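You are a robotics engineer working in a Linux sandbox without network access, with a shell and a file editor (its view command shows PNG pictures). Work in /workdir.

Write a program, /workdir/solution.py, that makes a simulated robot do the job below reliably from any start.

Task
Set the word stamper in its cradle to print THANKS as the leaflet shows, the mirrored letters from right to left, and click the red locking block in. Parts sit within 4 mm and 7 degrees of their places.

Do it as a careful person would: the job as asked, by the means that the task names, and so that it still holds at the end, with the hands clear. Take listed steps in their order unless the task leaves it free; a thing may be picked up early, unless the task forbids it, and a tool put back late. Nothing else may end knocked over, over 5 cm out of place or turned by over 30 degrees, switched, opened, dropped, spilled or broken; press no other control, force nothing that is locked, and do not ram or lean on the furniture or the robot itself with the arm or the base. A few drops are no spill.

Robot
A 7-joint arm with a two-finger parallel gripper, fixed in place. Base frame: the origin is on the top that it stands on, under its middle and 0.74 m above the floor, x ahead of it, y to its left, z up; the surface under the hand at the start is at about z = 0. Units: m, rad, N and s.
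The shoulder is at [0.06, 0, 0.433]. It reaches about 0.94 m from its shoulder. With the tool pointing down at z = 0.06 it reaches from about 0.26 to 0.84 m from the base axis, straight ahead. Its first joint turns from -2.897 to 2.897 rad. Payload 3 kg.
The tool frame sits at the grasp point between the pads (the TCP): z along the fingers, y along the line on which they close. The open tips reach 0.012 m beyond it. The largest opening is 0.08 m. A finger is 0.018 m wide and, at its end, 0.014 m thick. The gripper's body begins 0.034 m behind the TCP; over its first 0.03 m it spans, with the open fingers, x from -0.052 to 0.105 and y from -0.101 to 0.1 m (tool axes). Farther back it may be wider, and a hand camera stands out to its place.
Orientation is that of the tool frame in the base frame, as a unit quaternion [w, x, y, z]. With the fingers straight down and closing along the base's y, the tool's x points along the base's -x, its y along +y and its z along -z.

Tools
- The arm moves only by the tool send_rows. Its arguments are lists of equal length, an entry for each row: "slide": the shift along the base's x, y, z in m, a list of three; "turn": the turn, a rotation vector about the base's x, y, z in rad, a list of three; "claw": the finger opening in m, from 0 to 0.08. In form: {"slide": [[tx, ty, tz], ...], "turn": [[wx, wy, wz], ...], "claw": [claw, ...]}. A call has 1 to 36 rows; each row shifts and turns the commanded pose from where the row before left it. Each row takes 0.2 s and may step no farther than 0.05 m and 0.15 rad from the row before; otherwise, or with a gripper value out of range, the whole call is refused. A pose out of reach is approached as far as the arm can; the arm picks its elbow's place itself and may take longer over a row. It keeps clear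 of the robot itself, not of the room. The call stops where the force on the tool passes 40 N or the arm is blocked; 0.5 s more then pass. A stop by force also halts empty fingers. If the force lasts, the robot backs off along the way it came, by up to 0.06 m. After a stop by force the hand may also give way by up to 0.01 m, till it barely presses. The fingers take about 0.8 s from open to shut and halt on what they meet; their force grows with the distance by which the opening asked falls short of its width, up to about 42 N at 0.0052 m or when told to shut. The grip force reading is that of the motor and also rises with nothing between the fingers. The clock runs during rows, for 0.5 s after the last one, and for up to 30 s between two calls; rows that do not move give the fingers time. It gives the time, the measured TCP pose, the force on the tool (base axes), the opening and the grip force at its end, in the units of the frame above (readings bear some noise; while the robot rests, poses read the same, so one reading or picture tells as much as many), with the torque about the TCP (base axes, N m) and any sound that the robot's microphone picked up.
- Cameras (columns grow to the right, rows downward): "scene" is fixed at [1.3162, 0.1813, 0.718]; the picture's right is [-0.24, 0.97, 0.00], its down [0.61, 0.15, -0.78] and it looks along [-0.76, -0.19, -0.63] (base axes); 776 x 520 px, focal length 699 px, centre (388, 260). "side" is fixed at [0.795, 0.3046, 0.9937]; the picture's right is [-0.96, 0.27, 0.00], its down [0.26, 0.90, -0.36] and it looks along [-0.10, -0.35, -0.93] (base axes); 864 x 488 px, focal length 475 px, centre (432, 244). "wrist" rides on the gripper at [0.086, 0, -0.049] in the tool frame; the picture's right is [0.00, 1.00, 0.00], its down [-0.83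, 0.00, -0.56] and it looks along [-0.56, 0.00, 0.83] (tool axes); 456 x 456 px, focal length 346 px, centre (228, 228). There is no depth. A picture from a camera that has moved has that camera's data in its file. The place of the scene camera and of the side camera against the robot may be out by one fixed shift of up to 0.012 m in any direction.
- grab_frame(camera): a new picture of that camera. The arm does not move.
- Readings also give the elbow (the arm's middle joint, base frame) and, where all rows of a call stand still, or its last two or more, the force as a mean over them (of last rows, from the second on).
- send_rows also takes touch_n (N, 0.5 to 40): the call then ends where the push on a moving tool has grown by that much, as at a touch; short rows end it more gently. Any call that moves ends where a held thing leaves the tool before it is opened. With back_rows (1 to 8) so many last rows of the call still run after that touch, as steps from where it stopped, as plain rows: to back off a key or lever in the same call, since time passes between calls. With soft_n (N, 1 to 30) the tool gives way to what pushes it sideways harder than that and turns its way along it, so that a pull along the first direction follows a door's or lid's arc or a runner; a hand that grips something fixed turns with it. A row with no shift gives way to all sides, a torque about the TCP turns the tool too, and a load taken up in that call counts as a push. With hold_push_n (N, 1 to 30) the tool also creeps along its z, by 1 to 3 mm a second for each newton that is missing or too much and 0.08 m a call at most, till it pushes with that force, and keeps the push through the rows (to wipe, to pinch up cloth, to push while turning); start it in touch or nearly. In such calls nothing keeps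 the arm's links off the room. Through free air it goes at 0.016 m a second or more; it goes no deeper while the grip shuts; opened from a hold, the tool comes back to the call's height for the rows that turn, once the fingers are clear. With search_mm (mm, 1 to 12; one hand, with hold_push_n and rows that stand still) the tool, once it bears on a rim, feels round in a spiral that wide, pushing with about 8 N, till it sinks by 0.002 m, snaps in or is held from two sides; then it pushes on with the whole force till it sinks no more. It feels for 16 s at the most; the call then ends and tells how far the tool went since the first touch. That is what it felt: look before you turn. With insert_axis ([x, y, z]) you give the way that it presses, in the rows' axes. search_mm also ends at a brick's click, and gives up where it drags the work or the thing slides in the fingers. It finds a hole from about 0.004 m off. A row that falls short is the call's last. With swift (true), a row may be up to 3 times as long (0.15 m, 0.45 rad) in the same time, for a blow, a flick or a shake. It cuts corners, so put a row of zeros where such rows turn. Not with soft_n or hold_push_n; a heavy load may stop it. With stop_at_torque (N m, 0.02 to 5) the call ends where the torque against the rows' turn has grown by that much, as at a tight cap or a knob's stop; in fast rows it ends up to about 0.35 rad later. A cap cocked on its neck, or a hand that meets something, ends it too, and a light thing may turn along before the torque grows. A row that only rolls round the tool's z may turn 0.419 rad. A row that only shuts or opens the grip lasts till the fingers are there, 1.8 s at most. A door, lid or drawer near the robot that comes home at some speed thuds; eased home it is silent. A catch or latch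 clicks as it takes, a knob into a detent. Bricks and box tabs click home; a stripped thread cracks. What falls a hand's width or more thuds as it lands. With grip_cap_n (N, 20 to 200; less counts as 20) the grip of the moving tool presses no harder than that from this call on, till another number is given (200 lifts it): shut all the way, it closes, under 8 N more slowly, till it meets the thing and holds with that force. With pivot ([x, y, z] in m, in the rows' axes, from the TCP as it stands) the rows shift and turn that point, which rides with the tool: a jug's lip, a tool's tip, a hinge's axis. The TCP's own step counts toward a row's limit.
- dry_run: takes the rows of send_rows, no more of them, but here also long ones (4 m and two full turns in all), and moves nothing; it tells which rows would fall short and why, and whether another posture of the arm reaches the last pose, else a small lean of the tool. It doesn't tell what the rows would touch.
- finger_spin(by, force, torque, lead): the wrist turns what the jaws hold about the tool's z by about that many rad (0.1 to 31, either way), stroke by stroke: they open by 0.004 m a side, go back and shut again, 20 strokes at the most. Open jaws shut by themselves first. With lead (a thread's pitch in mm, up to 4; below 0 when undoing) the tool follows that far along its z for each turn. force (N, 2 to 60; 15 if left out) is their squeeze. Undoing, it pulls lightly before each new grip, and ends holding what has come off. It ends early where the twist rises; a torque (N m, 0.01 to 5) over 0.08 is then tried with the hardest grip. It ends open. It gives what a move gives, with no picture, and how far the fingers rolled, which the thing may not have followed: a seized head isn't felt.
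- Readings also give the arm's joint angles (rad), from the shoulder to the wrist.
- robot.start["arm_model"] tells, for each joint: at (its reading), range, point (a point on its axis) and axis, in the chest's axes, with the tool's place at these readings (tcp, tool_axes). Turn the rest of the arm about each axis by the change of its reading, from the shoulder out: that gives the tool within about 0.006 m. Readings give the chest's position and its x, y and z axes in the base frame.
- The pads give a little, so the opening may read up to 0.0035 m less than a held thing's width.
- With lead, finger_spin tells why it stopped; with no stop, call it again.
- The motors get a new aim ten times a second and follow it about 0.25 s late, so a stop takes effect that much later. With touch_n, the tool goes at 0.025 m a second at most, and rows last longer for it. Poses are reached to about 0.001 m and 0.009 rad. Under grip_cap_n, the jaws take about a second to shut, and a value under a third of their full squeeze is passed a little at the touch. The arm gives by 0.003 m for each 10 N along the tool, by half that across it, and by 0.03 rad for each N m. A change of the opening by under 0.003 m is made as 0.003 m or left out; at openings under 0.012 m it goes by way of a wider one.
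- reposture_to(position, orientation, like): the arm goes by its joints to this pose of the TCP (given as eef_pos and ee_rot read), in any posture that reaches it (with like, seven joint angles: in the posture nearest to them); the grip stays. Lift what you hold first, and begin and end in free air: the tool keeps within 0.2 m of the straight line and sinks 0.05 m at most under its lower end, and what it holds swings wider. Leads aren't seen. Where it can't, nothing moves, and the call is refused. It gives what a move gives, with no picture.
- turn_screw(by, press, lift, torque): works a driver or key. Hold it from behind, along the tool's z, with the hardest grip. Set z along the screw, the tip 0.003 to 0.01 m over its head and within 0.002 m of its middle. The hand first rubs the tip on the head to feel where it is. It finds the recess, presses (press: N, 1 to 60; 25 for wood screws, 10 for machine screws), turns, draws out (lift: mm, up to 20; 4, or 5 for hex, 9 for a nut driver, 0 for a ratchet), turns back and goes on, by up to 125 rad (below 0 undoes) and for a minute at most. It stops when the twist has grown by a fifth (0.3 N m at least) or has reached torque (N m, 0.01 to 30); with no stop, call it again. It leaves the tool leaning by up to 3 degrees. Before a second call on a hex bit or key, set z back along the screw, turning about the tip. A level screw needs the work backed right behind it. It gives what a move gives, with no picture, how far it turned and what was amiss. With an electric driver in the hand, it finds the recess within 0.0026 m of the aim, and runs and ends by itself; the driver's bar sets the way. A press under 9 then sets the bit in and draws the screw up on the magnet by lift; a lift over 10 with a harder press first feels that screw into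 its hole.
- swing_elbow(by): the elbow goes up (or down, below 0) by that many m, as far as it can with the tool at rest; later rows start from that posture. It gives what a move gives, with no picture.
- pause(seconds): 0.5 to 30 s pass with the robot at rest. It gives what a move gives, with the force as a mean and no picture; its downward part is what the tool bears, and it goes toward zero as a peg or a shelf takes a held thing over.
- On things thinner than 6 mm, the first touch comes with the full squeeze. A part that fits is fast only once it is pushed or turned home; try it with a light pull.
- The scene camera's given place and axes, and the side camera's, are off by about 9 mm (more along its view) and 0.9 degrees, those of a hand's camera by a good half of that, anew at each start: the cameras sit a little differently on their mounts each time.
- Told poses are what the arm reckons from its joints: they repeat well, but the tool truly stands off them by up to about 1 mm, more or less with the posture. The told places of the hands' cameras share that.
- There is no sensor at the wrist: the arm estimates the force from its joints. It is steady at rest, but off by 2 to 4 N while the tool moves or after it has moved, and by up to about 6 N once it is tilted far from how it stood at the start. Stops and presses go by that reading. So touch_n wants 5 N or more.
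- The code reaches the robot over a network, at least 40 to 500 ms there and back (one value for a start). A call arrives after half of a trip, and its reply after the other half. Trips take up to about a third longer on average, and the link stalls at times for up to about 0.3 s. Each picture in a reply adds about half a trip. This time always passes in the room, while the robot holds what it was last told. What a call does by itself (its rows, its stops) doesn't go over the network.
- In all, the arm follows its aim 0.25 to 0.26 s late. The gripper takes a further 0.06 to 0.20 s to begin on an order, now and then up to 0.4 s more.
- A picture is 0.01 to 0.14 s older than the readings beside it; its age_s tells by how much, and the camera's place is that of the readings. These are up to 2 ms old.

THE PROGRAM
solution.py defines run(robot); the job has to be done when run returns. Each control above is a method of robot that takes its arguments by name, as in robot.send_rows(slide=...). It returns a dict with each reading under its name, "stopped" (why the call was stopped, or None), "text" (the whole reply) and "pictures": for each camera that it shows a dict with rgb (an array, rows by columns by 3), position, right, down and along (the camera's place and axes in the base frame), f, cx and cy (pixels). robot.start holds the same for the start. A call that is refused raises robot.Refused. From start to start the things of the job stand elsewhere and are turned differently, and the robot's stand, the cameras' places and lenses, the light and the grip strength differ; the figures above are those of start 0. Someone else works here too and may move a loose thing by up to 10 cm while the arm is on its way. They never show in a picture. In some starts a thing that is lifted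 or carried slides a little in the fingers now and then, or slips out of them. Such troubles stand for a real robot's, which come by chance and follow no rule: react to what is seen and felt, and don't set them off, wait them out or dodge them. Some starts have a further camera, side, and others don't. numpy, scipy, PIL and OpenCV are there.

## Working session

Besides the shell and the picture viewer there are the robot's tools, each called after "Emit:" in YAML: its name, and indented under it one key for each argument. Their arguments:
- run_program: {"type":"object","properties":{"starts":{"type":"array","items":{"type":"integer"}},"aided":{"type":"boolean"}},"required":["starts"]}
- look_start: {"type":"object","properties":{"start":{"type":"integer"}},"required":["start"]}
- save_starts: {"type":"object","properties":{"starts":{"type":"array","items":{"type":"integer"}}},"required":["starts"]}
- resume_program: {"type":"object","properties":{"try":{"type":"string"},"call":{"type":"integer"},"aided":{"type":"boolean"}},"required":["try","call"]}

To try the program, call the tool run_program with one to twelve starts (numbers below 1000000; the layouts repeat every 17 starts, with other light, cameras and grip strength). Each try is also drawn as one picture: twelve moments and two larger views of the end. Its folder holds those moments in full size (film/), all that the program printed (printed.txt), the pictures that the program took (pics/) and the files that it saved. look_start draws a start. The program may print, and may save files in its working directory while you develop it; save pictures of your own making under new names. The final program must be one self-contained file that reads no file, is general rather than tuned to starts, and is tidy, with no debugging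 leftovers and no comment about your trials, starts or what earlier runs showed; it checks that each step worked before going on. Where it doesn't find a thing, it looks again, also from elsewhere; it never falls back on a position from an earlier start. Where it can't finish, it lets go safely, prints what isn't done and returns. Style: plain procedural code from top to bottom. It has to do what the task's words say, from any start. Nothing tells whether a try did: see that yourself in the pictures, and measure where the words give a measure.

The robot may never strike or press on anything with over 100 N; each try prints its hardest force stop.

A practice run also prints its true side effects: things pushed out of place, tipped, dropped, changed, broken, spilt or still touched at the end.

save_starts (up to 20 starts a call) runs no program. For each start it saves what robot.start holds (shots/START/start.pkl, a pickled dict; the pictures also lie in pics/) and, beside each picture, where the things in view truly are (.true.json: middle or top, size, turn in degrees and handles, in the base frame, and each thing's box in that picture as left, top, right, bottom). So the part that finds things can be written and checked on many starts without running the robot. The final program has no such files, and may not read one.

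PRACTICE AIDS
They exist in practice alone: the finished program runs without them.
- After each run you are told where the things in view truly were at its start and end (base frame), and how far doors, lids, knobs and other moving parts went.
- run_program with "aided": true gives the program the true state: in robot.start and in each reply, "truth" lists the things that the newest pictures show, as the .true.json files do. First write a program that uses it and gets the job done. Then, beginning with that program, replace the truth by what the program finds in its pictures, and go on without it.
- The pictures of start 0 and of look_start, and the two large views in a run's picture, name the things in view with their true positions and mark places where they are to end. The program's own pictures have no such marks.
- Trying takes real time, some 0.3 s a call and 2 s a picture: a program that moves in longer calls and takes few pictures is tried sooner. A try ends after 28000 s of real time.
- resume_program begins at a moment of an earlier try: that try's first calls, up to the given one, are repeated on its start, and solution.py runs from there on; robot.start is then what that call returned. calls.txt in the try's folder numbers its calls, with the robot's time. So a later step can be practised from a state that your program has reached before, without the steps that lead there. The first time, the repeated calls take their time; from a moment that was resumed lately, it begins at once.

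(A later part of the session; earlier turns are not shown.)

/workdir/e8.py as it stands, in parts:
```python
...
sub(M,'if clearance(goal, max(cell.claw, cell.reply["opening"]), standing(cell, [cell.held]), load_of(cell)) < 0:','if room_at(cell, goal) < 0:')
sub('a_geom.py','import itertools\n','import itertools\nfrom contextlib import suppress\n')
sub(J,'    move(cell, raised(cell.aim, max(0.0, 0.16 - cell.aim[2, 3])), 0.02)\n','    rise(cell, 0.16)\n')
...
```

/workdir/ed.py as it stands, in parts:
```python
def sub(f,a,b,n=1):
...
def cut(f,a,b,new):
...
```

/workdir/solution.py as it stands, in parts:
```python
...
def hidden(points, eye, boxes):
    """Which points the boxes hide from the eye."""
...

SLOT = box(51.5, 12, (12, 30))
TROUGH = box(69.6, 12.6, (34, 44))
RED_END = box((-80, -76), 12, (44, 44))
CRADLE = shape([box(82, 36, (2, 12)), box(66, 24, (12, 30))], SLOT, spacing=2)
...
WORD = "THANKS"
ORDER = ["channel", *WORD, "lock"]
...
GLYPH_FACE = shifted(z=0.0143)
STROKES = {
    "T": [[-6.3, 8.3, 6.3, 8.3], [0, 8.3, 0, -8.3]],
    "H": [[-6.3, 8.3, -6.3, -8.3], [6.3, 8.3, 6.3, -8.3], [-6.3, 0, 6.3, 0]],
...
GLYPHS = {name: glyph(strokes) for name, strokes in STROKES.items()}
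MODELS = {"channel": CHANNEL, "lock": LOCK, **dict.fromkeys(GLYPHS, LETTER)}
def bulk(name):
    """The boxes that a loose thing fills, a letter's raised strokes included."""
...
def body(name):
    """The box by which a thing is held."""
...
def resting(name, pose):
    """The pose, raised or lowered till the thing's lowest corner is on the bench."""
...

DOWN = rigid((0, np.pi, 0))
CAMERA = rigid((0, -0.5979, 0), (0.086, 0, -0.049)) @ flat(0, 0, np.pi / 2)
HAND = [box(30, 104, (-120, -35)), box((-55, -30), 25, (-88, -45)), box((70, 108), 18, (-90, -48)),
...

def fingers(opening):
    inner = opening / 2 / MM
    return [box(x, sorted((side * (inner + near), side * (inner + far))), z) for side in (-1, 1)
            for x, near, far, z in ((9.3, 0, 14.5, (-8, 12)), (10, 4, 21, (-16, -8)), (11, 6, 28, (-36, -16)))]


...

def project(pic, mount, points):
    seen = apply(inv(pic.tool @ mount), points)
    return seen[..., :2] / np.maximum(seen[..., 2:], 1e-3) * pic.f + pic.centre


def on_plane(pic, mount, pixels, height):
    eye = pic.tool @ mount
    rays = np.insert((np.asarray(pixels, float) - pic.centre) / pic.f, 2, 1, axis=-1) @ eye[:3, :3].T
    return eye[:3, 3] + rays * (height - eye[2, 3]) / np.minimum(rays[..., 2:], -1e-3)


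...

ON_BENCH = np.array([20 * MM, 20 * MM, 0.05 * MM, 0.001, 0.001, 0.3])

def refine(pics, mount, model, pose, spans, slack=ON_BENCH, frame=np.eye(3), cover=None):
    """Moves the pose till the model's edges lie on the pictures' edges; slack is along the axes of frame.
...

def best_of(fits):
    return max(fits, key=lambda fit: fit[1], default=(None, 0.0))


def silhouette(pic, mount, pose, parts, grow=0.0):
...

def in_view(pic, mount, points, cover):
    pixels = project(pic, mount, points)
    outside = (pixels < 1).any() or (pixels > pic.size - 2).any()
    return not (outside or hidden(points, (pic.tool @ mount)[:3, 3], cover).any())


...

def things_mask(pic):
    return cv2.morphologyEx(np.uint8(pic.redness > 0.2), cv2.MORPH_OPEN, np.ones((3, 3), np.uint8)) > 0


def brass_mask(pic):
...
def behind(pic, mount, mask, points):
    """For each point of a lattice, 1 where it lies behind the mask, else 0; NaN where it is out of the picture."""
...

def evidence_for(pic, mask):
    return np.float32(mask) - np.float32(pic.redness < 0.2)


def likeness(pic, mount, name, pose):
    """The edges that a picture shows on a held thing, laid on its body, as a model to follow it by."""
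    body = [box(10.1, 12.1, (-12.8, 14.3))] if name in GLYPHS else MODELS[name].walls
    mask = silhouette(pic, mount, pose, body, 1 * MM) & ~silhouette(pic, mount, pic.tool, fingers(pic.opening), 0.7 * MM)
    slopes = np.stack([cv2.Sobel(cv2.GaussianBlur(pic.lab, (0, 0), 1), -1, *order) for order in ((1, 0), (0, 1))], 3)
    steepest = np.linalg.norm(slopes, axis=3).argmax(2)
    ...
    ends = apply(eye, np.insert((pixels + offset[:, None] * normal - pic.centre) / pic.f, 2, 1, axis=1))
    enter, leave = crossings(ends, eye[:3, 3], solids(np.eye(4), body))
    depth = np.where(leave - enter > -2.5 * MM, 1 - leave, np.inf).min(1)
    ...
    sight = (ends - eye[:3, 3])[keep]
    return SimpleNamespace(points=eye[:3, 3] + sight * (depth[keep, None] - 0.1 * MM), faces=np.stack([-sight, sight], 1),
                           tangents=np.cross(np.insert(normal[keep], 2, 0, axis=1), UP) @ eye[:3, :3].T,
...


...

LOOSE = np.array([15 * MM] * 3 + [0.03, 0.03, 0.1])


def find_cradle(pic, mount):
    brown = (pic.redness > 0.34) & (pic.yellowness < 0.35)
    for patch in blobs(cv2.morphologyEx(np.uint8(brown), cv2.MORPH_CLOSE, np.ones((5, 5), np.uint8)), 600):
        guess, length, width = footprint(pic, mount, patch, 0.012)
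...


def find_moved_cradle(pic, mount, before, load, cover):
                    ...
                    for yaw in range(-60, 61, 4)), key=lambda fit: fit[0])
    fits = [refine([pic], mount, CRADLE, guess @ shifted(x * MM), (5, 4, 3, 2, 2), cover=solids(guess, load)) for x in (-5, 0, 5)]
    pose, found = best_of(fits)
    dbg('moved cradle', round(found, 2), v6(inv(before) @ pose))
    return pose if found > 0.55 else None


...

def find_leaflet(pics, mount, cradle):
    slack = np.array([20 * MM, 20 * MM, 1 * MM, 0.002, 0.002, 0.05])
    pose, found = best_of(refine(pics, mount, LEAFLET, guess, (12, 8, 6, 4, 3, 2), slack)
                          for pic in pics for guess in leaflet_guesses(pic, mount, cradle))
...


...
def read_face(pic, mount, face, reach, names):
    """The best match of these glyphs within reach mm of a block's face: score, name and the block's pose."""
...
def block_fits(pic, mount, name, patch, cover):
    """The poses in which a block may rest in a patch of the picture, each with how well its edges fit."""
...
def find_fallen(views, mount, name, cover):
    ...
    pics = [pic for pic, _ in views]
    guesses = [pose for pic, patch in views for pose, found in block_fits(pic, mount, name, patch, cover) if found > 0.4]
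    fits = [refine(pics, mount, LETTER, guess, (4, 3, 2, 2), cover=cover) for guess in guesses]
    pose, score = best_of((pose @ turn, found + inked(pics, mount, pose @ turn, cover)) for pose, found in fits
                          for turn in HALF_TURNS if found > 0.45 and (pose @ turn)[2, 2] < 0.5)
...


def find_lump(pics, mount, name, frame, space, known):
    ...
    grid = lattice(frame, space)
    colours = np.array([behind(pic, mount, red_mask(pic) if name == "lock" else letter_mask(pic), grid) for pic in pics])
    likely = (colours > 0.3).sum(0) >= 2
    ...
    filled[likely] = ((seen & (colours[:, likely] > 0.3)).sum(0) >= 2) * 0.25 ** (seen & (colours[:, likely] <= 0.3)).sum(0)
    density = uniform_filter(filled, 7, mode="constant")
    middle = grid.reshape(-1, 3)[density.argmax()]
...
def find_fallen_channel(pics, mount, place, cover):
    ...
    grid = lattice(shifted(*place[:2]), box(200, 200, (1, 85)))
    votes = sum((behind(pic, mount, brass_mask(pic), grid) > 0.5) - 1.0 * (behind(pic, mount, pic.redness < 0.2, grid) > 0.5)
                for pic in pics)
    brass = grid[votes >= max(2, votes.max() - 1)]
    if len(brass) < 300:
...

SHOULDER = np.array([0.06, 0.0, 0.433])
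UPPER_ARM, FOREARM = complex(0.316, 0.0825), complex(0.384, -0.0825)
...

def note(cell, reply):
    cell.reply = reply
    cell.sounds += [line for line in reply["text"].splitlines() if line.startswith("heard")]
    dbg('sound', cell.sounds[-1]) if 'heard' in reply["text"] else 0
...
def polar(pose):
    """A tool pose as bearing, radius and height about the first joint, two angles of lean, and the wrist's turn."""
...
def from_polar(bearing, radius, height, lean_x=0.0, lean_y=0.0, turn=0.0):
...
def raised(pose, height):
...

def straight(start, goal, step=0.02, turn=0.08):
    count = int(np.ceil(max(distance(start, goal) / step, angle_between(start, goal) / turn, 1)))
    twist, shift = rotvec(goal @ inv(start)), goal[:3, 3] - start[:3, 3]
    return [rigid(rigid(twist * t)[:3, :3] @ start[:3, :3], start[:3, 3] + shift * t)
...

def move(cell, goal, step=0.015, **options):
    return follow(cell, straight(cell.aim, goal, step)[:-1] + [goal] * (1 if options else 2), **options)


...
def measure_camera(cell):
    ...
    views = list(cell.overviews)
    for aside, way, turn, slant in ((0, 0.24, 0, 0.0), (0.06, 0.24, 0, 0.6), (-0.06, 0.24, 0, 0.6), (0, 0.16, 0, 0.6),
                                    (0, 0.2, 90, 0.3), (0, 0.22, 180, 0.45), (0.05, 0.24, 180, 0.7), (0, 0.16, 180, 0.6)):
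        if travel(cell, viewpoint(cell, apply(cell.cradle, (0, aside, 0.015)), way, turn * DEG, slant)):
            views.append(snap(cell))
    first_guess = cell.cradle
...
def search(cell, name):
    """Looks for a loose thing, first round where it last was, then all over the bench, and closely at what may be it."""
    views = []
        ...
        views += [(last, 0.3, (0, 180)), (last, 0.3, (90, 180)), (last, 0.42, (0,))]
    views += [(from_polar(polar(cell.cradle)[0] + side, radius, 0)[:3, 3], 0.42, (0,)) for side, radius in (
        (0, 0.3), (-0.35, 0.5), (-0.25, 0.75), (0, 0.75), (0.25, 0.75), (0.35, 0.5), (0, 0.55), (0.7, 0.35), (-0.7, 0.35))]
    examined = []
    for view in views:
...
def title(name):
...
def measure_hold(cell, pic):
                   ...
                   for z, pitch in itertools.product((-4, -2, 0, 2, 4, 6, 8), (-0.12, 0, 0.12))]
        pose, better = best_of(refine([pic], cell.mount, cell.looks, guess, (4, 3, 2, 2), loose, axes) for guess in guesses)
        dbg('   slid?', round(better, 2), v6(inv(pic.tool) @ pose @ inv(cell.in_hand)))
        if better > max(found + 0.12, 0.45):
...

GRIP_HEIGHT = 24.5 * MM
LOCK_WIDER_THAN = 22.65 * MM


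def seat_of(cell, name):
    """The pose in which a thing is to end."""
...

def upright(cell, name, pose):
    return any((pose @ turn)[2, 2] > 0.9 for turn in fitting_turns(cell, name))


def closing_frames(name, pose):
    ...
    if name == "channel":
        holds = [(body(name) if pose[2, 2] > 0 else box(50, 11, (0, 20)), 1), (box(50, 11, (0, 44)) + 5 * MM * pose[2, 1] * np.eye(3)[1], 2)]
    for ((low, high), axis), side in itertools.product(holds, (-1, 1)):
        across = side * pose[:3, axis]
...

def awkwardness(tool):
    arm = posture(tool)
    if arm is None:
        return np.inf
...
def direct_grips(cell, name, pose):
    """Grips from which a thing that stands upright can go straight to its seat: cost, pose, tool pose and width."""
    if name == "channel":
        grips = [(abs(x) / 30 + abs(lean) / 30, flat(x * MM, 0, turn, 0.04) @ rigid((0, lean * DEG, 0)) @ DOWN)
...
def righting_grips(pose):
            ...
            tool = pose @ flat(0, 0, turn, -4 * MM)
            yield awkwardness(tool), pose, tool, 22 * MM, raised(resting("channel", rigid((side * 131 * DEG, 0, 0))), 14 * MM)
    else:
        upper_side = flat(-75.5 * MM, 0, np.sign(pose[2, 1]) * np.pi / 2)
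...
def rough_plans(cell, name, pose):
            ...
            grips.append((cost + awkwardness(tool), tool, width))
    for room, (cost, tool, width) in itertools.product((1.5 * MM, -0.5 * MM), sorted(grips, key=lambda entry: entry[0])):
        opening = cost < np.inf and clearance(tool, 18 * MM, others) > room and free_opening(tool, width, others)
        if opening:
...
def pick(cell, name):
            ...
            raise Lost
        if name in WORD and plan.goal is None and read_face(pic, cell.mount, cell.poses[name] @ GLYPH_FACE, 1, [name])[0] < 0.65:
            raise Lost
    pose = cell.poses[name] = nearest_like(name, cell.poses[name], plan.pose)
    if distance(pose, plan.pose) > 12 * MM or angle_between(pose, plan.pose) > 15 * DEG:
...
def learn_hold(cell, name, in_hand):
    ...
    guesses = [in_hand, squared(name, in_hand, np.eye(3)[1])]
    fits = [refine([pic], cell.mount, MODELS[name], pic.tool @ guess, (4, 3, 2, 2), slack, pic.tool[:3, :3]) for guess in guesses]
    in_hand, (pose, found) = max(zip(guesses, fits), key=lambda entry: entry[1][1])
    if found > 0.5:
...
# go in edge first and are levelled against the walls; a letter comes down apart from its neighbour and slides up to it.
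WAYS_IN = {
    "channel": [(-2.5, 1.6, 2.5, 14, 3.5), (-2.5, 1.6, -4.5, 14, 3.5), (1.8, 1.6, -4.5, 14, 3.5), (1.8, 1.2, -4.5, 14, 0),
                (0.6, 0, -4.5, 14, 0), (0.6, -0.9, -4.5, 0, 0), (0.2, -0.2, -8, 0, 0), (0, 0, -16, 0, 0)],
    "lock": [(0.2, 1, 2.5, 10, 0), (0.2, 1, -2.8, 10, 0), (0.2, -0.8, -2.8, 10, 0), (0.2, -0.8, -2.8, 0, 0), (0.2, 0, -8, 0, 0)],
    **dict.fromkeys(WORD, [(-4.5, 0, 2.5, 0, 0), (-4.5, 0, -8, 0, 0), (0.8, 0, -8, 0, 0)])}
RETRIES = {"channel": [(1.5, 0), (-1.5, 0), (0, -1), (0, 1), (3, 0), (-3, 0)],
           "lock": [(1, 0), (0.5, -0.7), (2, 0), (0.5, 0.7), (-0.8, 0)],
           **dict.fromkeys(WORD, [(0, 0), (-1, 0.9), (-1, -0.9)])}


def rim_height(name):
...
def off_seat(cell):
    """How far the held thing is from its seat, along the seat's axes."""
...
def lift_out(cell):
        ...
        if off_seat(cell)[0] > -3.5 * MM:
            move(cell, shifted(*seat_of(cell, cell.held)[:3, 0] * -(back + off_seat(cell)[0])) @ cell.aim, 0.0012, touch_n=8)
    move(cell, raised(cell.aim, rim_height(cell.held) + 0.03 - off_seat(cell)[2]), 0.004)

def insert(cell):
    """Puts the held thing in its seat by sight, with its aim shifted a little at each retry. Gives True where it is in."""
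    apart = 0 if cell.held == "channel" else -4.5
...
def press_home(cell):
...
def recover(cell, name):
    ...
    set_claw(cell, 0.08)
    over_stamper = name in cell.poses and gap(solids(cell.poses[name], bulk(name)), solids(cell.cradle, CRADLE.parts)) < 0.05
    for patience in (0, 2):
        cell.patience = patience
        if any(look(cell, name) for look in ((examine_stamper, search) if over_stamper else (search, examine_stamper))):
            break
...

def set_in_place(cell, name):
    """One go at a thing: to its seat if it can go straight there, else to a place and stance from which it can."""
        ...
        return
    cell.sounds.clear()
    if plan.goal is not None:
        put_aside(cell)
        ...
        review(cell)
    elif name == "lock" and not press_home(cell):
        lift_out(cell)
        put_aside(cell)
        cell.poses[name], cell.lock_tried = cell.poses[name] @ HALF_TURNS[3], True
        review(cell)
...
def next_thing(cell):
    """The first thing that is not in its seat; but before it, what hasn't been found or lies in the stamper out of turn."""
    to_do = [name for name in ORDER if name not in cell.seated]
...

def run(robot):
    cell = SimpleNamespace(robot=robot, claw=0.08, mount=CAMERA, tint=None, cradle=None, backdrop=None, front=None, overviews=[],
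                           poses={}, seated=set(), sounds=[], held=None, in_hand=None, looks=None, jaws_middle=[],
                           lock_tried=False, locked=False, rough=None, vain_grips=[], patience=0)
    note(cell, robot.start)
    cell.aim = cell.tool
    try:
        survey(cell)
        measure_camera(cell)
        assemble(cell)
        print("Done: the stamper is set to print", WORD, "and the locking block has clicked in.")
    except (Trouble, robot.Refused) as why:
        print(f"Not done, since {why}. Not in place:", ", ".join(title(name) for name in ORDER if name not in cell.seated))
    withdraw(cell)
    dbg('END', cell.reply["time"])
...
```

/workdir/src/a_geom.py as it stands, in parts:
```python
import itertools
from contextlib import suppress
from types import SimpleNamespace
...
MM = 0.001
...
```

```bash
cd /workdir && cp -r src src_v8 && cat > e9.py <<'E'
from ed import *
A='a_geom.py'
sub(A,'import itertools\n','''"""Sets the word stamper to print THANKS and clicks its locking block in.

The hand camera finds the cradle and the leaflet, and is measured against the cradle. Then the channel, the letters
from right to left and the locking block go in one by one: each is found by fitting its edges to the pictures, turned
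on the bench where its stance calls for it, put in by sight and touch, and checked in a picture. What slips or has been
moved is searched for and taken up again.

Poses are 4 x 4 matrices in the base frame. The stamper's frame has x along it, away from the red end, and z up.
"""
import itertools
''')
# shapes
sub(B,'SLOT = box(51.5, 12, (12, 30))\n','''# The channel's handle stands in the cradle's slot; the blocks stand in the channel's trough.
SLOT = box(51.5, 12, (12, 30))
''')
sub(B,'STROKES = {\n','''# The mirrored letters as lines through x, y points in mm; R, Y and E are spares that must be told from the others.
STROKES = {
''')
sub(B,'DOWN = rigid((0, np.pi, 0))\n','''# The tool pointing down; the camera's nominal place and the boxes round the hand, both in the tool frame.
DOWN = rigid((0, np.pi, 0))
''')
sub(B,'def fingers(opening):\n','def fingers(opening):\n    """The boxes round both fingers, in the tool frame."""\n')
# vision
sub(C,'def project(pic, mount, points):\n','def project(pic, mount, points):\n    """The pixels at which points show; mount is the camera\'s place in the tool frame."""\n')
sub(C,'def on_plane(pic, mount, pixels, height):\n','def on_plane(pic, mount, pixels, height):\n    """The points at this height that show at these pixels."""\n')
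sub(C,'ON_BENCH = np.array(','# How far a fit may shift and turn a thing that rests on the bench.\nON_BENCH = np.array(')
sub(C,'def best_of(fits):\n','def best_of(fits):\n    """Of (pose, score) pairs, the one with the highest score."""\n')
sub(C,'def in_view(pic, mount, points, cover):\n','def in_view(pic, mount, points, cover):\n    """Whether all points lie within the picture and none of the covering boxes hides one."""\n')
sub(C,'def things_mask(pic):\n','def things_mask(pic):\n    """All that isn\'t the green of the bench."""\n')
sub(C,'def evidence_for(pic, mask):\n','def evidence_for(pic, mask):\n    """1 within the mask and -1 on the bare bench."""\n')
sub(C,'''    body = [box(10.1, 12.1, (-12.8, 14.3))] if name in GLYPHS else MODELS[name].walls
    mask = silhouette(pic, mount, pose, body, 1 * MM) & ~silhouette(pic, mount, pic.tool, fingers(pic.opening), 0.7 * MM)
''','''    parts = [box(10.1, 12.1, (-12.8, 14.3))] if name in GLYPHS else MODELS[name].walls
    mask = silhouette(pic, mount, pose, parts, 1 * MM)
    mask &= ~silhouette(pic, mount, pic.tool, fingers(pic.opening), 0.7 * MM)
''')
sub(C,'solids(np.eye(4), body))','solids(np.eye(4), parts))')
cut(C,'    return SimpleNamespace(points=eye',None,'''    points = eye[:3, 3] + sight * (depth[keep, None] - 0.1 * MM)
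    tangents = np.cross(np.insert(normal[keep], 2, 0, axis=1), UP) @ eye[:3, :3].T
    return SimpleNamespace(points=points, tangents=tangents, faces=np.stack([-sight, sight], 1),
                           walls=MODELS[name].walls, bevel=0.0)
''')
# find
sub(D,'LOOSE = np.array(','# How far a fit may shift and turn a thing while the camera\'s place is in doubt.\nLOOSE = np.array(')
sub(D,'def find_cradle(pic, mount):\n','def find_cradle(pic, mount):\n    """The pose of the empty cradle, either way round, or None."""\n')
sub(D,'''    fits = [refine([pic], mount, CRADLE, guess @ shifted(x * MM), (5, 4, 3, 2, 2), cover=solids(guess, load)) for x in (-5, 0, 5)]
    pose, found = best_of(fits)
''','''    pose, found = best_of(refine([pic], mount, CRADLE, guess @ shifted(x), (5, 4, 3, 2, 2), cover=solids(guess, load))
                          for x in (-5 * MM, 0, 5 * MM))
''')
sub(D,'def find_leaflet(pics, mount, cradle):\n','def find_leaflet(pics, mount, cradle):\n    """The pose of the leaflet\'s face, or None."""\n')
sub(D,'''    guesses = [pose for pic, patch in views for pose, found in block_fits(pic, mount, name, patch, cover) if found > 0.4]
''','''    guesses = [pose for pic, patch in views for pose, found in block_fits(pic, mount, name, patch, cover)
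               if found > 0.4]
''')
cut(D,'    colours = np.array([behind','    density =','''    colour = red_mask if name == "lock" else letter_mask
    shows = np.array([behind(pic, mount, colour(pic), grid) for pic in pics])
    likely = (shows > 0.3).sum(0) >= 2
    covers = [joined([known, solids(pic.tool, fingers(pic.opening))]) for pic in pics]
    seen = ~np.array([hidden(grid[likely], (pic.tool @ mount)[:3, 3], cover) for pic, cover in zip(pics, covers)])
    ayes, noes = (seen & (shows[:, likely] > 0.3)).sum(0), (seen & (shows[:, likely] <= 0.3)).sum(0)
    filled = np.zeros(likely.shape)
    filled[likely] = (ayes >= 2) * 0.25 ** noes
''')
sub(D,'''    votes = sum((behind(pic, mount, brass_mask(pic), grid) > 0.5) - 1.0 * (behind(pic, mount, pic.redness < 0.2, grid) > 0.5)
                for pic in pics)
''','''    votes = sum(vote * (behind(pic, mount, mask, grid) > 0.5)
                for pic in pics for vote, mask in ((1, brass_mask(pic)), (-1, pic.redness < 0.2)))
''')
# motion
sub(M,'SHOULDER = np.array(','# The arm\'s build: each link as its length along and across, and the joints\' ranges.\nSHOULDER = np.array(')
sub(M,'def note(cell, reply):\n','def note(cell, reply):\n    """Takes in the robot\'s readings; raises Lost where the held thing has slipped out."""\n')
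sub(M,'def straight(start, goal, step=0.02, turn=0.08):\n','def straight(start, goal, step=0.02, turn=0.08):\n    """Poses along a line, from a step after the start up to the goal."""\n')
sub(M,'def move(cell, goal, step=0.015, **options):\n','def move(cell, goal, step=0.015, **options):\n    """Takes the tool straight to a pose. Gives False where it was stopped or fell short."""\n')
# job
sub(J,'''    for aside, way, turn, slant in ((0, 0.24, 0, 0.0), (0.06, 0.24, 0, 0.6), (-0.06, 0.24, 0, 0.6), (0, 0.16, 0, 0.6),
                                    (0, 0.2, 90, 0.3), (0, 0.22, 180, 0.45), (0.05, 0.24, 180, 0.7), (0, 0.16, 180, 0.6)):
''','''    for aside, way, turn, slant in (
            (0, 0.24, 0, 0.0), (0.06, 0.24, 0, 0.6), (-0.06, 0.24, 0, 0.6), (0, 0.16, 0, 0.6),
            (0, 0.2, 90, 0.3), (0, 0.22, 180, 0.45), (0.05, 0.24, 180, 0.7), (0, 0.16, 180, 0.6)):
''')
sub(J,'Looks for a loose thing, first round where it last was, then all over the bench, and closely at what may be it.','Looks for a loose thing, round where it last was, then all over the bench, and closely at what may be it.')
sub(J,'''    views += [(from_polar(polar(cell.cradle)[0] + side, radius, 0)[:3, 3], 0.42, (0,)) for side, radius in (
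        (0, 0.3), (-0.35, 0.5), (-0.25, 0.75), (0, 0.75), (0.25, 0.75), (0.35, 0.5), (0, 0.55), (0.7, 0.35), (-0.7, 0.35))]
''','''    for side, radius in ((0, 0.3), (-0.35, 0.5), (-0.25, 0.75), (0, 0.75), (0.25, 0.75), (0.35, 0.5), (0, 0.55),
                         (0.7, 0.35), (-0.7, 0.35)):
        views.append((from_polar(polar(cell.cradle)[0] + side, radius, 0)[:3, 3], 0.42, (0,)))
''')
sub(J,'''loose, axes) for guess in guesses)''','''loose, axes)
                               for guess in guesses)''')
sub(J,'''        holds = [(body(name) if pose[2, 2] > 0 else box(50, 11, (0, 20)), 1), (box(50, 11, (0, 44)) + 5 * MM * pose[2, 1] * np.eye(3)[1], 2)]
''','''        handle, whole_height = box(50, 11, (0, 20)), box(50, 11, (0, 44)) + (0, 5 * MM * pose[2, 1], 0)
        holds = [(body(name) if pose[2, 2] > 0 else handle, 1), (whole_height, 2)]
''')
sub(J,'''            yield awkwardness(tool), pose, tool, 22 * MM, raised(resting("channel", rigid((side * 131 * DEG, 0, 0))), 14 * MM)
''','''            toppling = raised(resting("channel", rigid((side * 131 * DEG, 0, 0))), 14 * MM)
            yield awkwardness(tool), pose, tool, 22 * MM, toppling
''')
sub(J,'''    for room, (cost, tool, width) in itertools.product((1.5 * MM, -0.5 * MM), sorted(grips, key=lambda entry: entry[0])):
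''','''    grips.sort(key=lambda entry: entry[0])
    for room, (cost, tool, width) in itertools.product((1.5 * MM, -0.5 * MM), grips):
''')
sub(J,'''        if name in WORD and plan.goal is None and read_face(pic, cell.mount, cell.poses[name] @ GLYPH_FACE, 1, [name])[0] < 0.65:
            raise Lost
''','''        face = cell.poses[name] @ GLYPH_FACE
        if name in WORD and plan.goal is None and read_face(pic, cell.mount, face, 1, [name])[0] < 0.65:
            raise Lost
''')
sub(J,'''slack, pic.tool[:3, :3]) for guess in guesses]''','''slack, pic.tool[:3, :3])
            for guess in guesses]''')
cut(J,'WAYS_IN = {','RETRIES =','''WAYS_IN = {
    "channel": [(-2.5, 1.6, 2.5, 14, 3.5), (-2.5, 1.6, -4.5, 14, 3.5), (1.8, 1.6, -4.5, 14, 3.5),
                (1.8, 1.2, -4.5, 14, 0), (0.6, 0, -4.5, 14, 0), (0.6, -0.9, -4.5, 0, 0), (0.2, -0.2, -8, 0, 0),
                (0, 0, -16, 0, 0)],
    "lock": [(0.2, 1, 2.5, 10, 0), (0.2, 1, -2.8, 10, 0), (0.2, -0.8, -2.8, 10, 0), (0.2, -0.8, -2.8, 0, 0),
             (0.2, 0, -8, 0, 0)],
    **dict.fromkeys(WORD, [(-4.5, 0, 2.5, 0, 0), (-4.5, 0, -8, 0, 0), (0.8, 0, -8, 0, 0)])}

# Shifts of the whole way, along and across the stamper (mm), for when a thing has caught on the rim.
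''')
sub(J,'''            move(cell, shifted(*seat_of(cell, cell.held)[:3, 0] * -(back + off_seat(cell)[0])) @ cell.aim, 0.0012, touch_n=8)
''','''            step = -(back + off_seat(cell)[0]) * seat_of(cell, cell.held)[:3, 0]
            move(cell, shifted(*step) @ cell.aim, 0.0012, touch_n=8)
''')
sub(J,'Puts the held thing in its seat by sight, with its aim shifted a little at each retry. Gives True where it is in.','Puts the held thing in its seat by sight, aiming a little aside at each retry. Gives True where it is in.')
sub(J,'''    over_stamper = name in cell.poses and gap(solids(cell.poses[name], bulk(name)), solids(cell.cradle, CRADLE.parts)) < 0.05
''','''    looks = [search, examine_stamper]
    if name in cell.poses and gap(solids(cell.poses[name], bulk(name)), solids(cell.cradle, CRADLE.parts)) < 0.05:
        looks.reverse()
''')
sub(J,'for look in ((examine_stamper, search) if over_stamper else (search, examine_stamper))):','for look in looks):')
sub(J,'The first thing that is not in its seat; but before it, what hasn\'t been found or lies in the stamper out of turn.','The first thing that isn\'t seated; but before it, what hasn\'t been found or lies in the stamper out of turn.')
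cut(J,'def run(robot):','    note(cell, robot.start)','''def run(robot):
    cell = SimpleNamespace(
        robot=robot, reply=None, sounds=[],             # the last readings, and what has been heard
        tool=None, aim=None, claw=0.08,                 # the measured pose; the commanded pose and opening
        mount=CAMERA, tint=None, jaws_middle=[],        # what is learnt about the hand camera
        cradle=None, backdrop=None, front=None,         # the cradle, what stands behind it, the bench's edge
        overviews=[], poses={}, seated=set(),           # pictures from high up; the things' poses; which are in
        held=None, in_hand=None, looks=None,            # what the hand holds, its pose in the hand and its edges
        rough=None, vain_grips=[], patience=0,          # what is only roughly found; where grips found nothing
        lock_tried=False, locked=False)
''')
sub(J,'''        print(f"Not done, since {why}. Not in place:", ", ".join(title(name) for name in ORDER if name not in cell.seated))
''','''        missing = [title(name) for name in ORDER if name not in cell.seated]
        print(f"Not done, since {why}. Not in place: {', '.join(missing)}.")
''')
sub(J,'def awkwardness(tool):\n','def awkwardness(tool):\n    """A cost for how near the arm comes to its limits at a pose; infinite out of reach."""\n')
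sub(J,'def upright(cell, name, pose):\n','def upright(cell, name, pose):\n    """Whether a thing stands as it has to in its seat, as far as is known."""\n')
sub(J,'GRIP_HEIGHT = 24.5 * MM\nLOCK_WIDER_THAN = 22.65 * MM\n','''# Blocks are held this high over their foot, so that the fingers stay above the trough's rim.
GRIP_HEIGHT = 24.5 * MM
# The opening tells the lock's width from its slightly smaller height.
LOCK_WIDER_THAN = 22.65 * MM
''')
sub(J,'''    """Grips from which a thing that stands upright can go straight to its seat: cost, pose, tool pose and width."""
''','''    """Grips from which a thing that stands upright can go straight to its seat.

    Like the other kinds of grips, each is a cost, the thing's pose, the tool's pose, the width, and the stance in which
    the thing is to be set down on the bench, if it is.
    """
''')
sub(J,'def set_in_place(','''# ---------------------------------------------------------------- the job

def set_in_place(''')
sub(J,'''    cell.sounds.clear()
    if plan.goal is not None:''','''    cell.sounds.clear()
    if plan.goal is not None:''')
sub(J,'''    elif name == "lock" and not press_home(cell):
        lift_out(cell)
''','''    elif name == "lock" and not press_home(cell):
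        # A lock that doesn't take is upside down: it comes out, to be turned over on the bench.
        lift_out(cell)
''')
E
python e9.py && python build.py final && python chk.py; awk 'length>120{print FILENAME":"FNR": "length}' solution.py; grep -n -i "trial\|start [0-9]\|run [0-9]\|debug\|print(" solution.py; python -m pyflakes solution.py 2>&1 | head; python -m pycodestyle --max-line-length=120 solution.py 2>&1 | head
```

```text
1854 lines
unused globals {'run'}
430:def footprint(pic, mount, mask, height):
505:        guess, length, width = footprint(pic, mount, patch, 0.012)
683:    guess, length, _ = footprint(pic, mount, brass, 0.04)
1850:        print("Done: the stamper is set to print", WORD, "and the locking block has clicked in.")
1853:        print(f"Not done, since {why}. Not in place: {', '.join(missing)}.")
python3.13: No module named pyflakes
python3.13: No module named pycodestyle
```

```bash
cd /workdir && ls && wc -l solution.py && python chk.py 2>&1 | tail -5; head -60 solution.py; ls runs | tail
```

```text
base0.py
build.py
callof.sh
chk.py
collect.py
dbg.py
dev0.py
dv.py
e1.py
e2.py
e3.py
e4.py
e5.py
e6.py
e7.py
e8.py
e9.py
ed.py
endtruth.py
lg.sh
meas.py
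mont.py
pics
reads.pkl
rect.pkl
runs
shots
solution.py
solution_dbg.py
src
src_v1
src_v2
src_v3
src_v4
src_v5
src_v6
src_v7
src_v8
start0
t1.py
t10.py
t11.py
t12.py
t13.py
t14.py
t15.py
t16.py
t17.py
t18.py
t19.py
t2.py
t20.py
t21.py
t22.py
t23.py
t24.py
t25.py
t26.py
t27.py
t28.py
t29.py
t3.py
t30.py
t31.py
t32.py
t33.py
t34.py
t35.py
t36.py
t37.py
t38.py
t39.py
t4.py
t40.py
t41.py
t42.py
t43.py
t44.py
t45.py
t46.py
t47.py
t48.py
t49.py
t5.py
t50.py
t51.py
t6.py
t7.py
t8.py
t9.py
v
1854 solution.py
unused globals {'run'}
"""Sets the word stamper to print THANKS and clicks its locking block in.

The hand camera finds the cradle and the leaflet, and is measured against the cradle. Then the channel, the letters
from right to left and the locking block go in one by one: each is found by fitting its edges to the pictures, turned
on the bench where its stance calls for it, put in by sight and touch, and checked in a picture. What slips or has been
moved is searched for and taken up again.

Poses are 4 x 4 matrices in the base frame. The stamper's frame has x along it, away from the red end, and z up.
"""
import itertools
from contextlib import suppress
from types import SimpleNamespace

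import cv2
import numpy as np
from numpy.linalg import inv
from scipy.ndimage import uniform_filter
from scipy.optimize import least_squares
from scipy.spatial.transform import Rotation

MM = 0.001
DEG = np.pi / 180
UP = np.array([0.0, 0.0, 1.0])


# ---------------------------------------------------------------- geometry

def rigid(turn=(0, 0, 0), shift=(0, 0, 0)):
    """A 4 x 4 pose from a rotation vector or matrix and a shift."""
    pose = np.eye(4)
    pose[:3, :3] = turn if np.ndim(turn) == 2 else Rotation.from_rotvec(turn).as_matrix()
    pose[:3, 3] = shift
    return pose


def shifted(x=0.0, y=0.0, z=0.0):
    return rigid(shift=(x, y, z))


def flat(x, y, yaw, z=0.0):
    return rigid((0, 0, yaw), (x, y, z))


def apply(pose, points):
    return np.asarray(points, float) @ pose[:3, :3].T + pose[:3, 3]


def rotvec(pose):
    return Rotation.from_matrix(pose[:3, :3]).as_rotvec()


def angle_between(a, b):
    return np.linalg.norm(rotvec(inv(a) @ b))


def distance(a, b):
    return np.linalg.norm(a[:3, 3] - b[:3, 3])


def heading(pose):
023_start4
023_start6
024_start11
024_start13
024_start4
024_start9
025_start10
025_start21
025_start26
025_start30
```

Emit:
run_program:
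  starts: [15,51,52,53,54,55]
  aided: false

```text
start 15: the simulator could not run this start; take another

start 51: the program ran to its end; ended at 566 s after 366 calls; force stops 0; side effects: none; picture: runs/026_start51/film.png
truly, at the start (base frame, m): stamper channel middle [0.656, -0.157, 0.022], turned 165.0 degrees; letter t block middle [0.521, -0.04, 0.014], turned -175.0 degrees; letter h block middle [0.623, 0.128, 0.014], turned -89.0 degrees; letter a block middle [0.843, -0.159, 0.014], turned 133.0 degrees; letter n block middle [0.541, -0.197, 0.014], turned -161.0 degrees; letter k block middle [0.569, -0.078, 0.014], turned 74.0 degrees; letter s block middle [0.476, -0.145, 0.014], turned 178.0 degrees; locking block middle [0.801, -0.016, 0.008], turned -1.0 degrees; letter y block middle [0.4, 0.02, 0.014], turned 5.0 degrees; letter r block middle [0.34, -0.045, 0.014], turned -175.0 degrees; stamper cradle middle [0.65, 0.005, 0.015], turned 180.0 degrees
truly, at the end (base frame, m): stamper channel middle [0.654, 0.005, 0.034], turned -179.0 degrees; letter t block middle [0.591, 0.004, 0.06], turned -178.0 degrees; letter h block middle [0.611, 0.005, 0.06], turned 1.0 degrees; letter a block middle [0.631, 0.005, 0.06], turned -179.0 degrees; letter n block middle [0.651, 0.005, 0.06], turned 1.0 degrees; letter k block middle [0.671, 0.006, 0.06], turned -179.0 degrees; letter s block middle [0.691, 0.006, 0.06], turned 1.0 degrees; locking block middle [0.71, 0.006, 0.058], turned 1.0 degrees; stamper cradle middle [0.65, 0.005, 0.015], turned -180.0 degrees; letter y block middle [0.4, 0.02, 0.014], turned 5.0 degrees; letter e block middle [0.89, -0.055, 0.014], turned 180.0 degrees; letter r block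 middle [0.34, -0.045, 0.014], turned -175.0 degrees; stamper leaflet middle [0.769, -0.336, 0.133], turned 178.0 degrees
Done: the stamper is set to print THANKS and the locking block has clicked in.

start 52: the program ran to its end; ended at 549 s after 364 calls; force stops 0; side effects: none; picture: runs/026_start52/film.png
truly, at the start (base frame, m): stamper channel middle [0.584, 0.536, 0.022], turned -155.0 degrees; letter t block middle [0.5, 0.168, 0.014], turned -96.0 degrees; letter h block middle [0.459, 0.194, 0.014], turned -8.0 degrees; letter a block middle [0.685, 0.392, 0.014], turned -174.0 degrees; letter n block middle [0.471, 0.137, 0.014], turned -134.0 degrees; letter k block middle [0.252, 0.224, 0.014], turned 163.0 degrees; letter s block middle [0.348, 0.172, 0.014], turned 42.0 degrees; locking block middle [0.579, 0.31, 0.008], turned -108.0 degrees; stamper cradle middle [0.456, 0.322, 0.015], turned -135.0 degrees; letter y block middle [0.269, 0.156, 0.014], turned 50.0 degrees; letter r block middle [0.272, 0.067, 0.014], turned -130.0 degrees; stamper leaflet middle [0.665, 0.045, 0.133], turned -126.0 degrees; letter e block middle [0.668, 0.449, 0.014], turned -135.0 degrees
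truly, at the end (base frame, m): stamper channel middle [0.458, 0.324, 0.034], turned -134.0 degrees; letter t block middle [0.414, 0.279, 0.06], turned -134.0 degrees; letter h block middle [0.428, 0.293, 0.06], turned -134.0 degrees; letter a block middle [0.442, 0.308, 0.06], turned -134.0 degrees; letter n block middle [0.456, 0.322, 0.06], turned 46.0 degrees; letter k block middle [0.47, 0.336, 0.06], turned -134.0 degrees; letter s block middle [0.484, 0.351, 0.06], turned -134.0 degrees; locking block middle [0.498, 0.365, 0.058], turned 46.0 degrees; stamper cradle middle [0.455, 0.322, 0.015], turned -135.0 degrees; letter y block middle [0.269, 0.156, 0.014], turned 50.0 degrees; letter e block middle [0.668, 0.449, 0.014], turned -135.0 degrees; letter r block middle [0.272, 0.067, 0.014], turned -130.0 degrees; stamper leaflet middle [0.665, 0.045, 0.133], turned -126.0 degrees
Done: the stamper is set to print THANKS and the locking block has clicked in.

start 53: the program ran to its end; ended at 574 s after 343 calls; force stops 0; side effects: none; picture: runs/026_start53/film.png
truly, at the start (base frame, m): stamper channel middle [0.414, 0.595, 0.022], turned 104.0 degrees; letter t block middle [0.34, 0.286, 0.014], turned 103.0 degrees; letter h block middle [0.34, 0.422, 0.014], turned 165.0 degrees; letter a block middle [0.568, 0.514, 0.014], turned -66.0 degrees; letter n block middle [0.352, 0.108, 0.014], turned -51.0 degrees; letter k block middle [0.308, 0.376, 0.014], turned 169.0 degrees; letter s block middle [0.395, 0.26, 0.014], turned -82.0 degrees; locking block middle [0.621, 0.374, 0.008], turned -72.0 degrees
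truly, at the end (base frame, m): stamper channel middle [0.458, 0.395, 0.034], turned -134.0 degrees; letter t block middle [0.415, 0.35, 0.06], turned -134.0 degrees; letter h block middle [0.428, 0.364, 0.06], turned -134.0 degrees; letter a block middle [0.442, 0.379, 0.06], turned -134.0 degrees; letter n block middle [0.456, 0.393, 0.06], turned 46.0 degrees; letter k block middle [0.47, 0.408, 0.06], turned -134.0 degrees; letter s block middle [0.484, 0.422, 0.06], turned 46.0 degrees; locking block middle [0.498, 0.436, 0.058], turned -134.0 degrees; stamper cradle middle [0.456, 0.393, 0.015], turned -135.0 degrees; letter y block middle [0.269, 0.226, 0.014], turned 50.0 degrees; stamper leaflet middle [0.648, 0.172, 0.133], turned -133.0 degrees; letter e block middle [0.668, 0.52, 0.014], turned -135.0 degrees; letter r block middle [0.272, 0.138, 0.014], turned -130.0 degrees
Done: the stamper is set to print THANKS and the locking block has clicked in.

start 54: the program ran to its end; ended at 1125 s after 565 calls; force stops 0; side effects: none; picture: runs/026_start54/film.png
truly, at the start (base frame, m): stamper channel middle [0.772, 0.176, 0.022], turned 178.0 degrees; letter t block middle [0.363, -0.032, 0.014], turned 15.0 degrees; letter h block middle [0.462, -0.012, 0.014], turned 44.0 degrees; letter a block middle [0.75, 0.029, 0.014], turned -73.0 degrees; letter n block middle [0.482, 0.098, 0.014], turned 180.0 degrees; letter k block middle [0.542, 0.122, 0.014], turned -170.0 degrees; letter s block middle [0.601, -0.03, 0.014], turned 85.0 degrees; locking block middle [0.576, -0.1, 0.008], turned 139.0 degrees; letter y block middle [0.35, 0.07, 0.014], turned 5.0 degrees; letter r block middle [0.29, 0.005, 0.014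], turned -175.0 degrees
truly, at the end (base frame, m): stamper channel middle [0.603, 0.054, 0.034], turned 180.0 degrees; letter t block middle [0.54, 0.055, 0.06], turned 180.0 degrees; letter h block middle [0.56, 0.055, 0.06], turned 180.0 degrees; letter a block middle [0.58, 0.054, 0.06], turned 180.0 degrees; letter n block middle [0.601, 0.054, 0.06], turned -1.0 degrees; letter k block middle [0.621, 0.054, 0.06], turned 179.0 degrees; letter s block middle [0.641, 0.054, 0.06], turned 179.0 degrees; locking block middle [0.66, 0.054, 0.058], turned 180.0 degrees; stamper cradle middle [0.6, 0.055, 0.015], turned 180.0 degrees; letter y block middle [0.35, 0.07, 0.014], turned 5.0 degrees; letter e block middle [0.84, -0.005, 0.014], turned 180.0 degrees; letter r block middle [0.29, 0.005, 0.014], turned -175.0 degrees; stamper leaflet middle [0.636, -0.284, 0.133], turned 170.0 degrees
Done: the stamper is set to print THANKS and the locking block has clicked in.

start 55: the program ran to its end; ended at 733 s after 413 calls; force stops 0; side effects: none; picture: runs/026_start55/film.png
truly, at the start (base frame, m): stamper channel middle [0.707, -0.194, 0.022], turned -169.0 degrees; letter t block middle [0.427, 0.023, 0.014], turned 3.0 degrees; letter h block middle [0.498, -0.122, 0.014], turned -71.0 degrees; letter a block middle [0.798, -0.1, 0.014], turned 160.0 degrees; letter n block middle [0.492, -0.21, 0.014], turned 36.0 degrees; letter k block middle [0.528, 0.089, 0.014], turned -114.0 degrees; letter s block middle [0.601, -0.161, 0.014], turned -1.0 degrees; locking block middle [0.772, -0.027, 0.008], turned -11.0 degrees; letter y block middle [0.4, -0.03, 0.014], turned 5.0 degrees; stamper cradle middle [0.65,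 -0.045, 0.015], turned 180.0 degrees
truly, at the end (base frame, m): stamper channel middle [0.653, -0.046, 0.034], turned -180.0 degrees; letter t block middle [0.59, -0.046, 0.06], turned -180.0 degrees; letter h block middle [0.61, -0.046, 0.06], turned 0.0 degrees; letter a block middle [0.63, -0.046, 0.06], turned -180.0 degrees; letter n block middle [0.65, -0.046, 0.06], turned -180.0 degrees; letter k block middle [0.67, -0.045, 0.06], turned -180.0 degrees; letter s block middle [0.69, -0.046, 0.06], turned 0.0 degrees; locking block middle [0.71, -0.046, 0.058], turned 0.0 degrees; stamper cradle middle [0.65, -0.045, 0.015], turned -180.0 degrees; letter y block middle [0.4, -0.03, 0.014], turned 5.0 degrees; letter e block middle [0.89, -0.105, 0.014], turned 180.0 degrees; stamper leaflet middle [0.656, -0.37, 0.133], turned 178.0 degrees; letter r block middle [0.34, -0.095, 0.014], turned -175.0 degrees
Done: the stamper is set to print THANKS and the locking block has clicked in.
```

View /workdir/runs/026_start54/film.png

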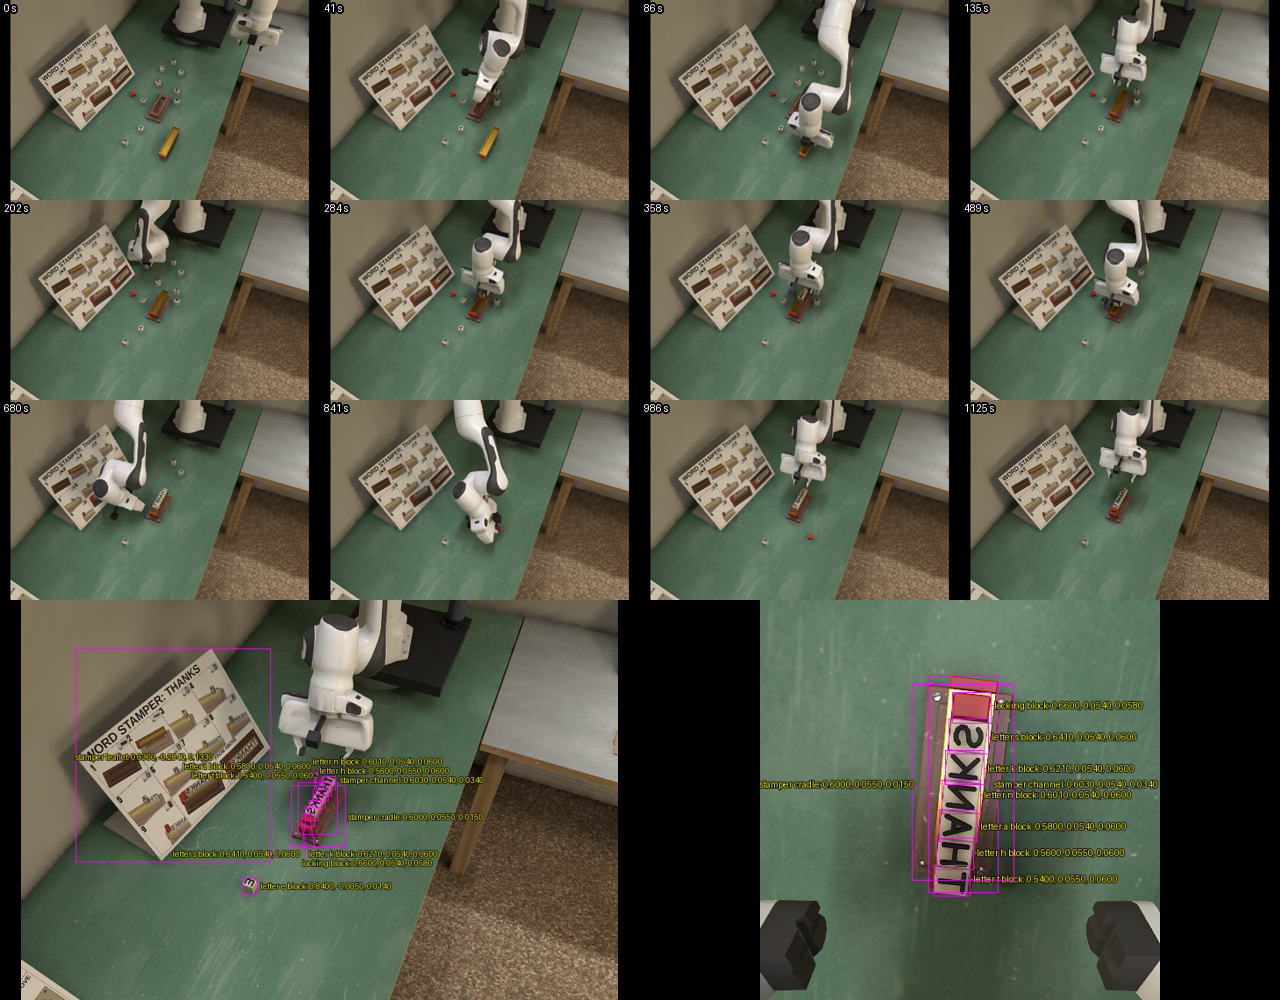

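```bash
cd /workdir && for d in runs/026_*; do echo $d; cat $d/printed.txt; ls $d; done; head -30 runs/026_start54/calls.txt
```

```text
runs/026_start51
Done: the stamper is set to print THANKS and the locking block has clicked in.
calls.txt
film
film.png
pics
printed.txt
solution.py
runs/026_start52
Done: the stamper is set to print THANKS and the locking block has clicked in.
calls.txt
film
film.png
pics
printed.txt
solution.py
runs/026_start53
Done: the stamper is set to print THANKS and the locking block has clicked in.
calls.txt
film
film.png
pics
printed.txt
solution.py
runs/026_start54
Done: the stamper is set to print THANKS and the locking block has clicked in.
calls.txt
film
film.png
pics
printed.txt
solution.py
runs/026_start55
Done: the stamper is set to print THANKS and the locking block has clicked in.
calls.txt
film
film.png
pics
printed.txt
solution.py
1 2.4 s send_rows
2 7.9 s send_rows
3 8.4 s grab_frame
4 11.9 s send_rows
5 12.4 s grab_frame
6 15.9 s send_rows
7 16.5 s grab_frame
8 17.7 s dry_run
9 20.9 s send_rows
10 21.4 s grab_frame
11 22.3 s dry_run
12 25.3 s send_rows
13 26.7 s swing_elbow
14 27.2 s grab_frame
15 28.0 s dry_run
16 30.4 s send_rows
17 31.0 s grab_frame
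18 31.8 s dry_run
19 34.0 s send_rows
20 34.6 s grab_frame
21 35.4 s dry_run
22 40.7 s send_rows
23 41.2 s grab_frame
24 42.1 s dry_run
25 47.6 s send_rows
26 48.3 s grab_frame
27 49.1 s dry_run
28 51.4 s send_rows
29 51.9 s grab_frame
30 52.8 s dry_run
```

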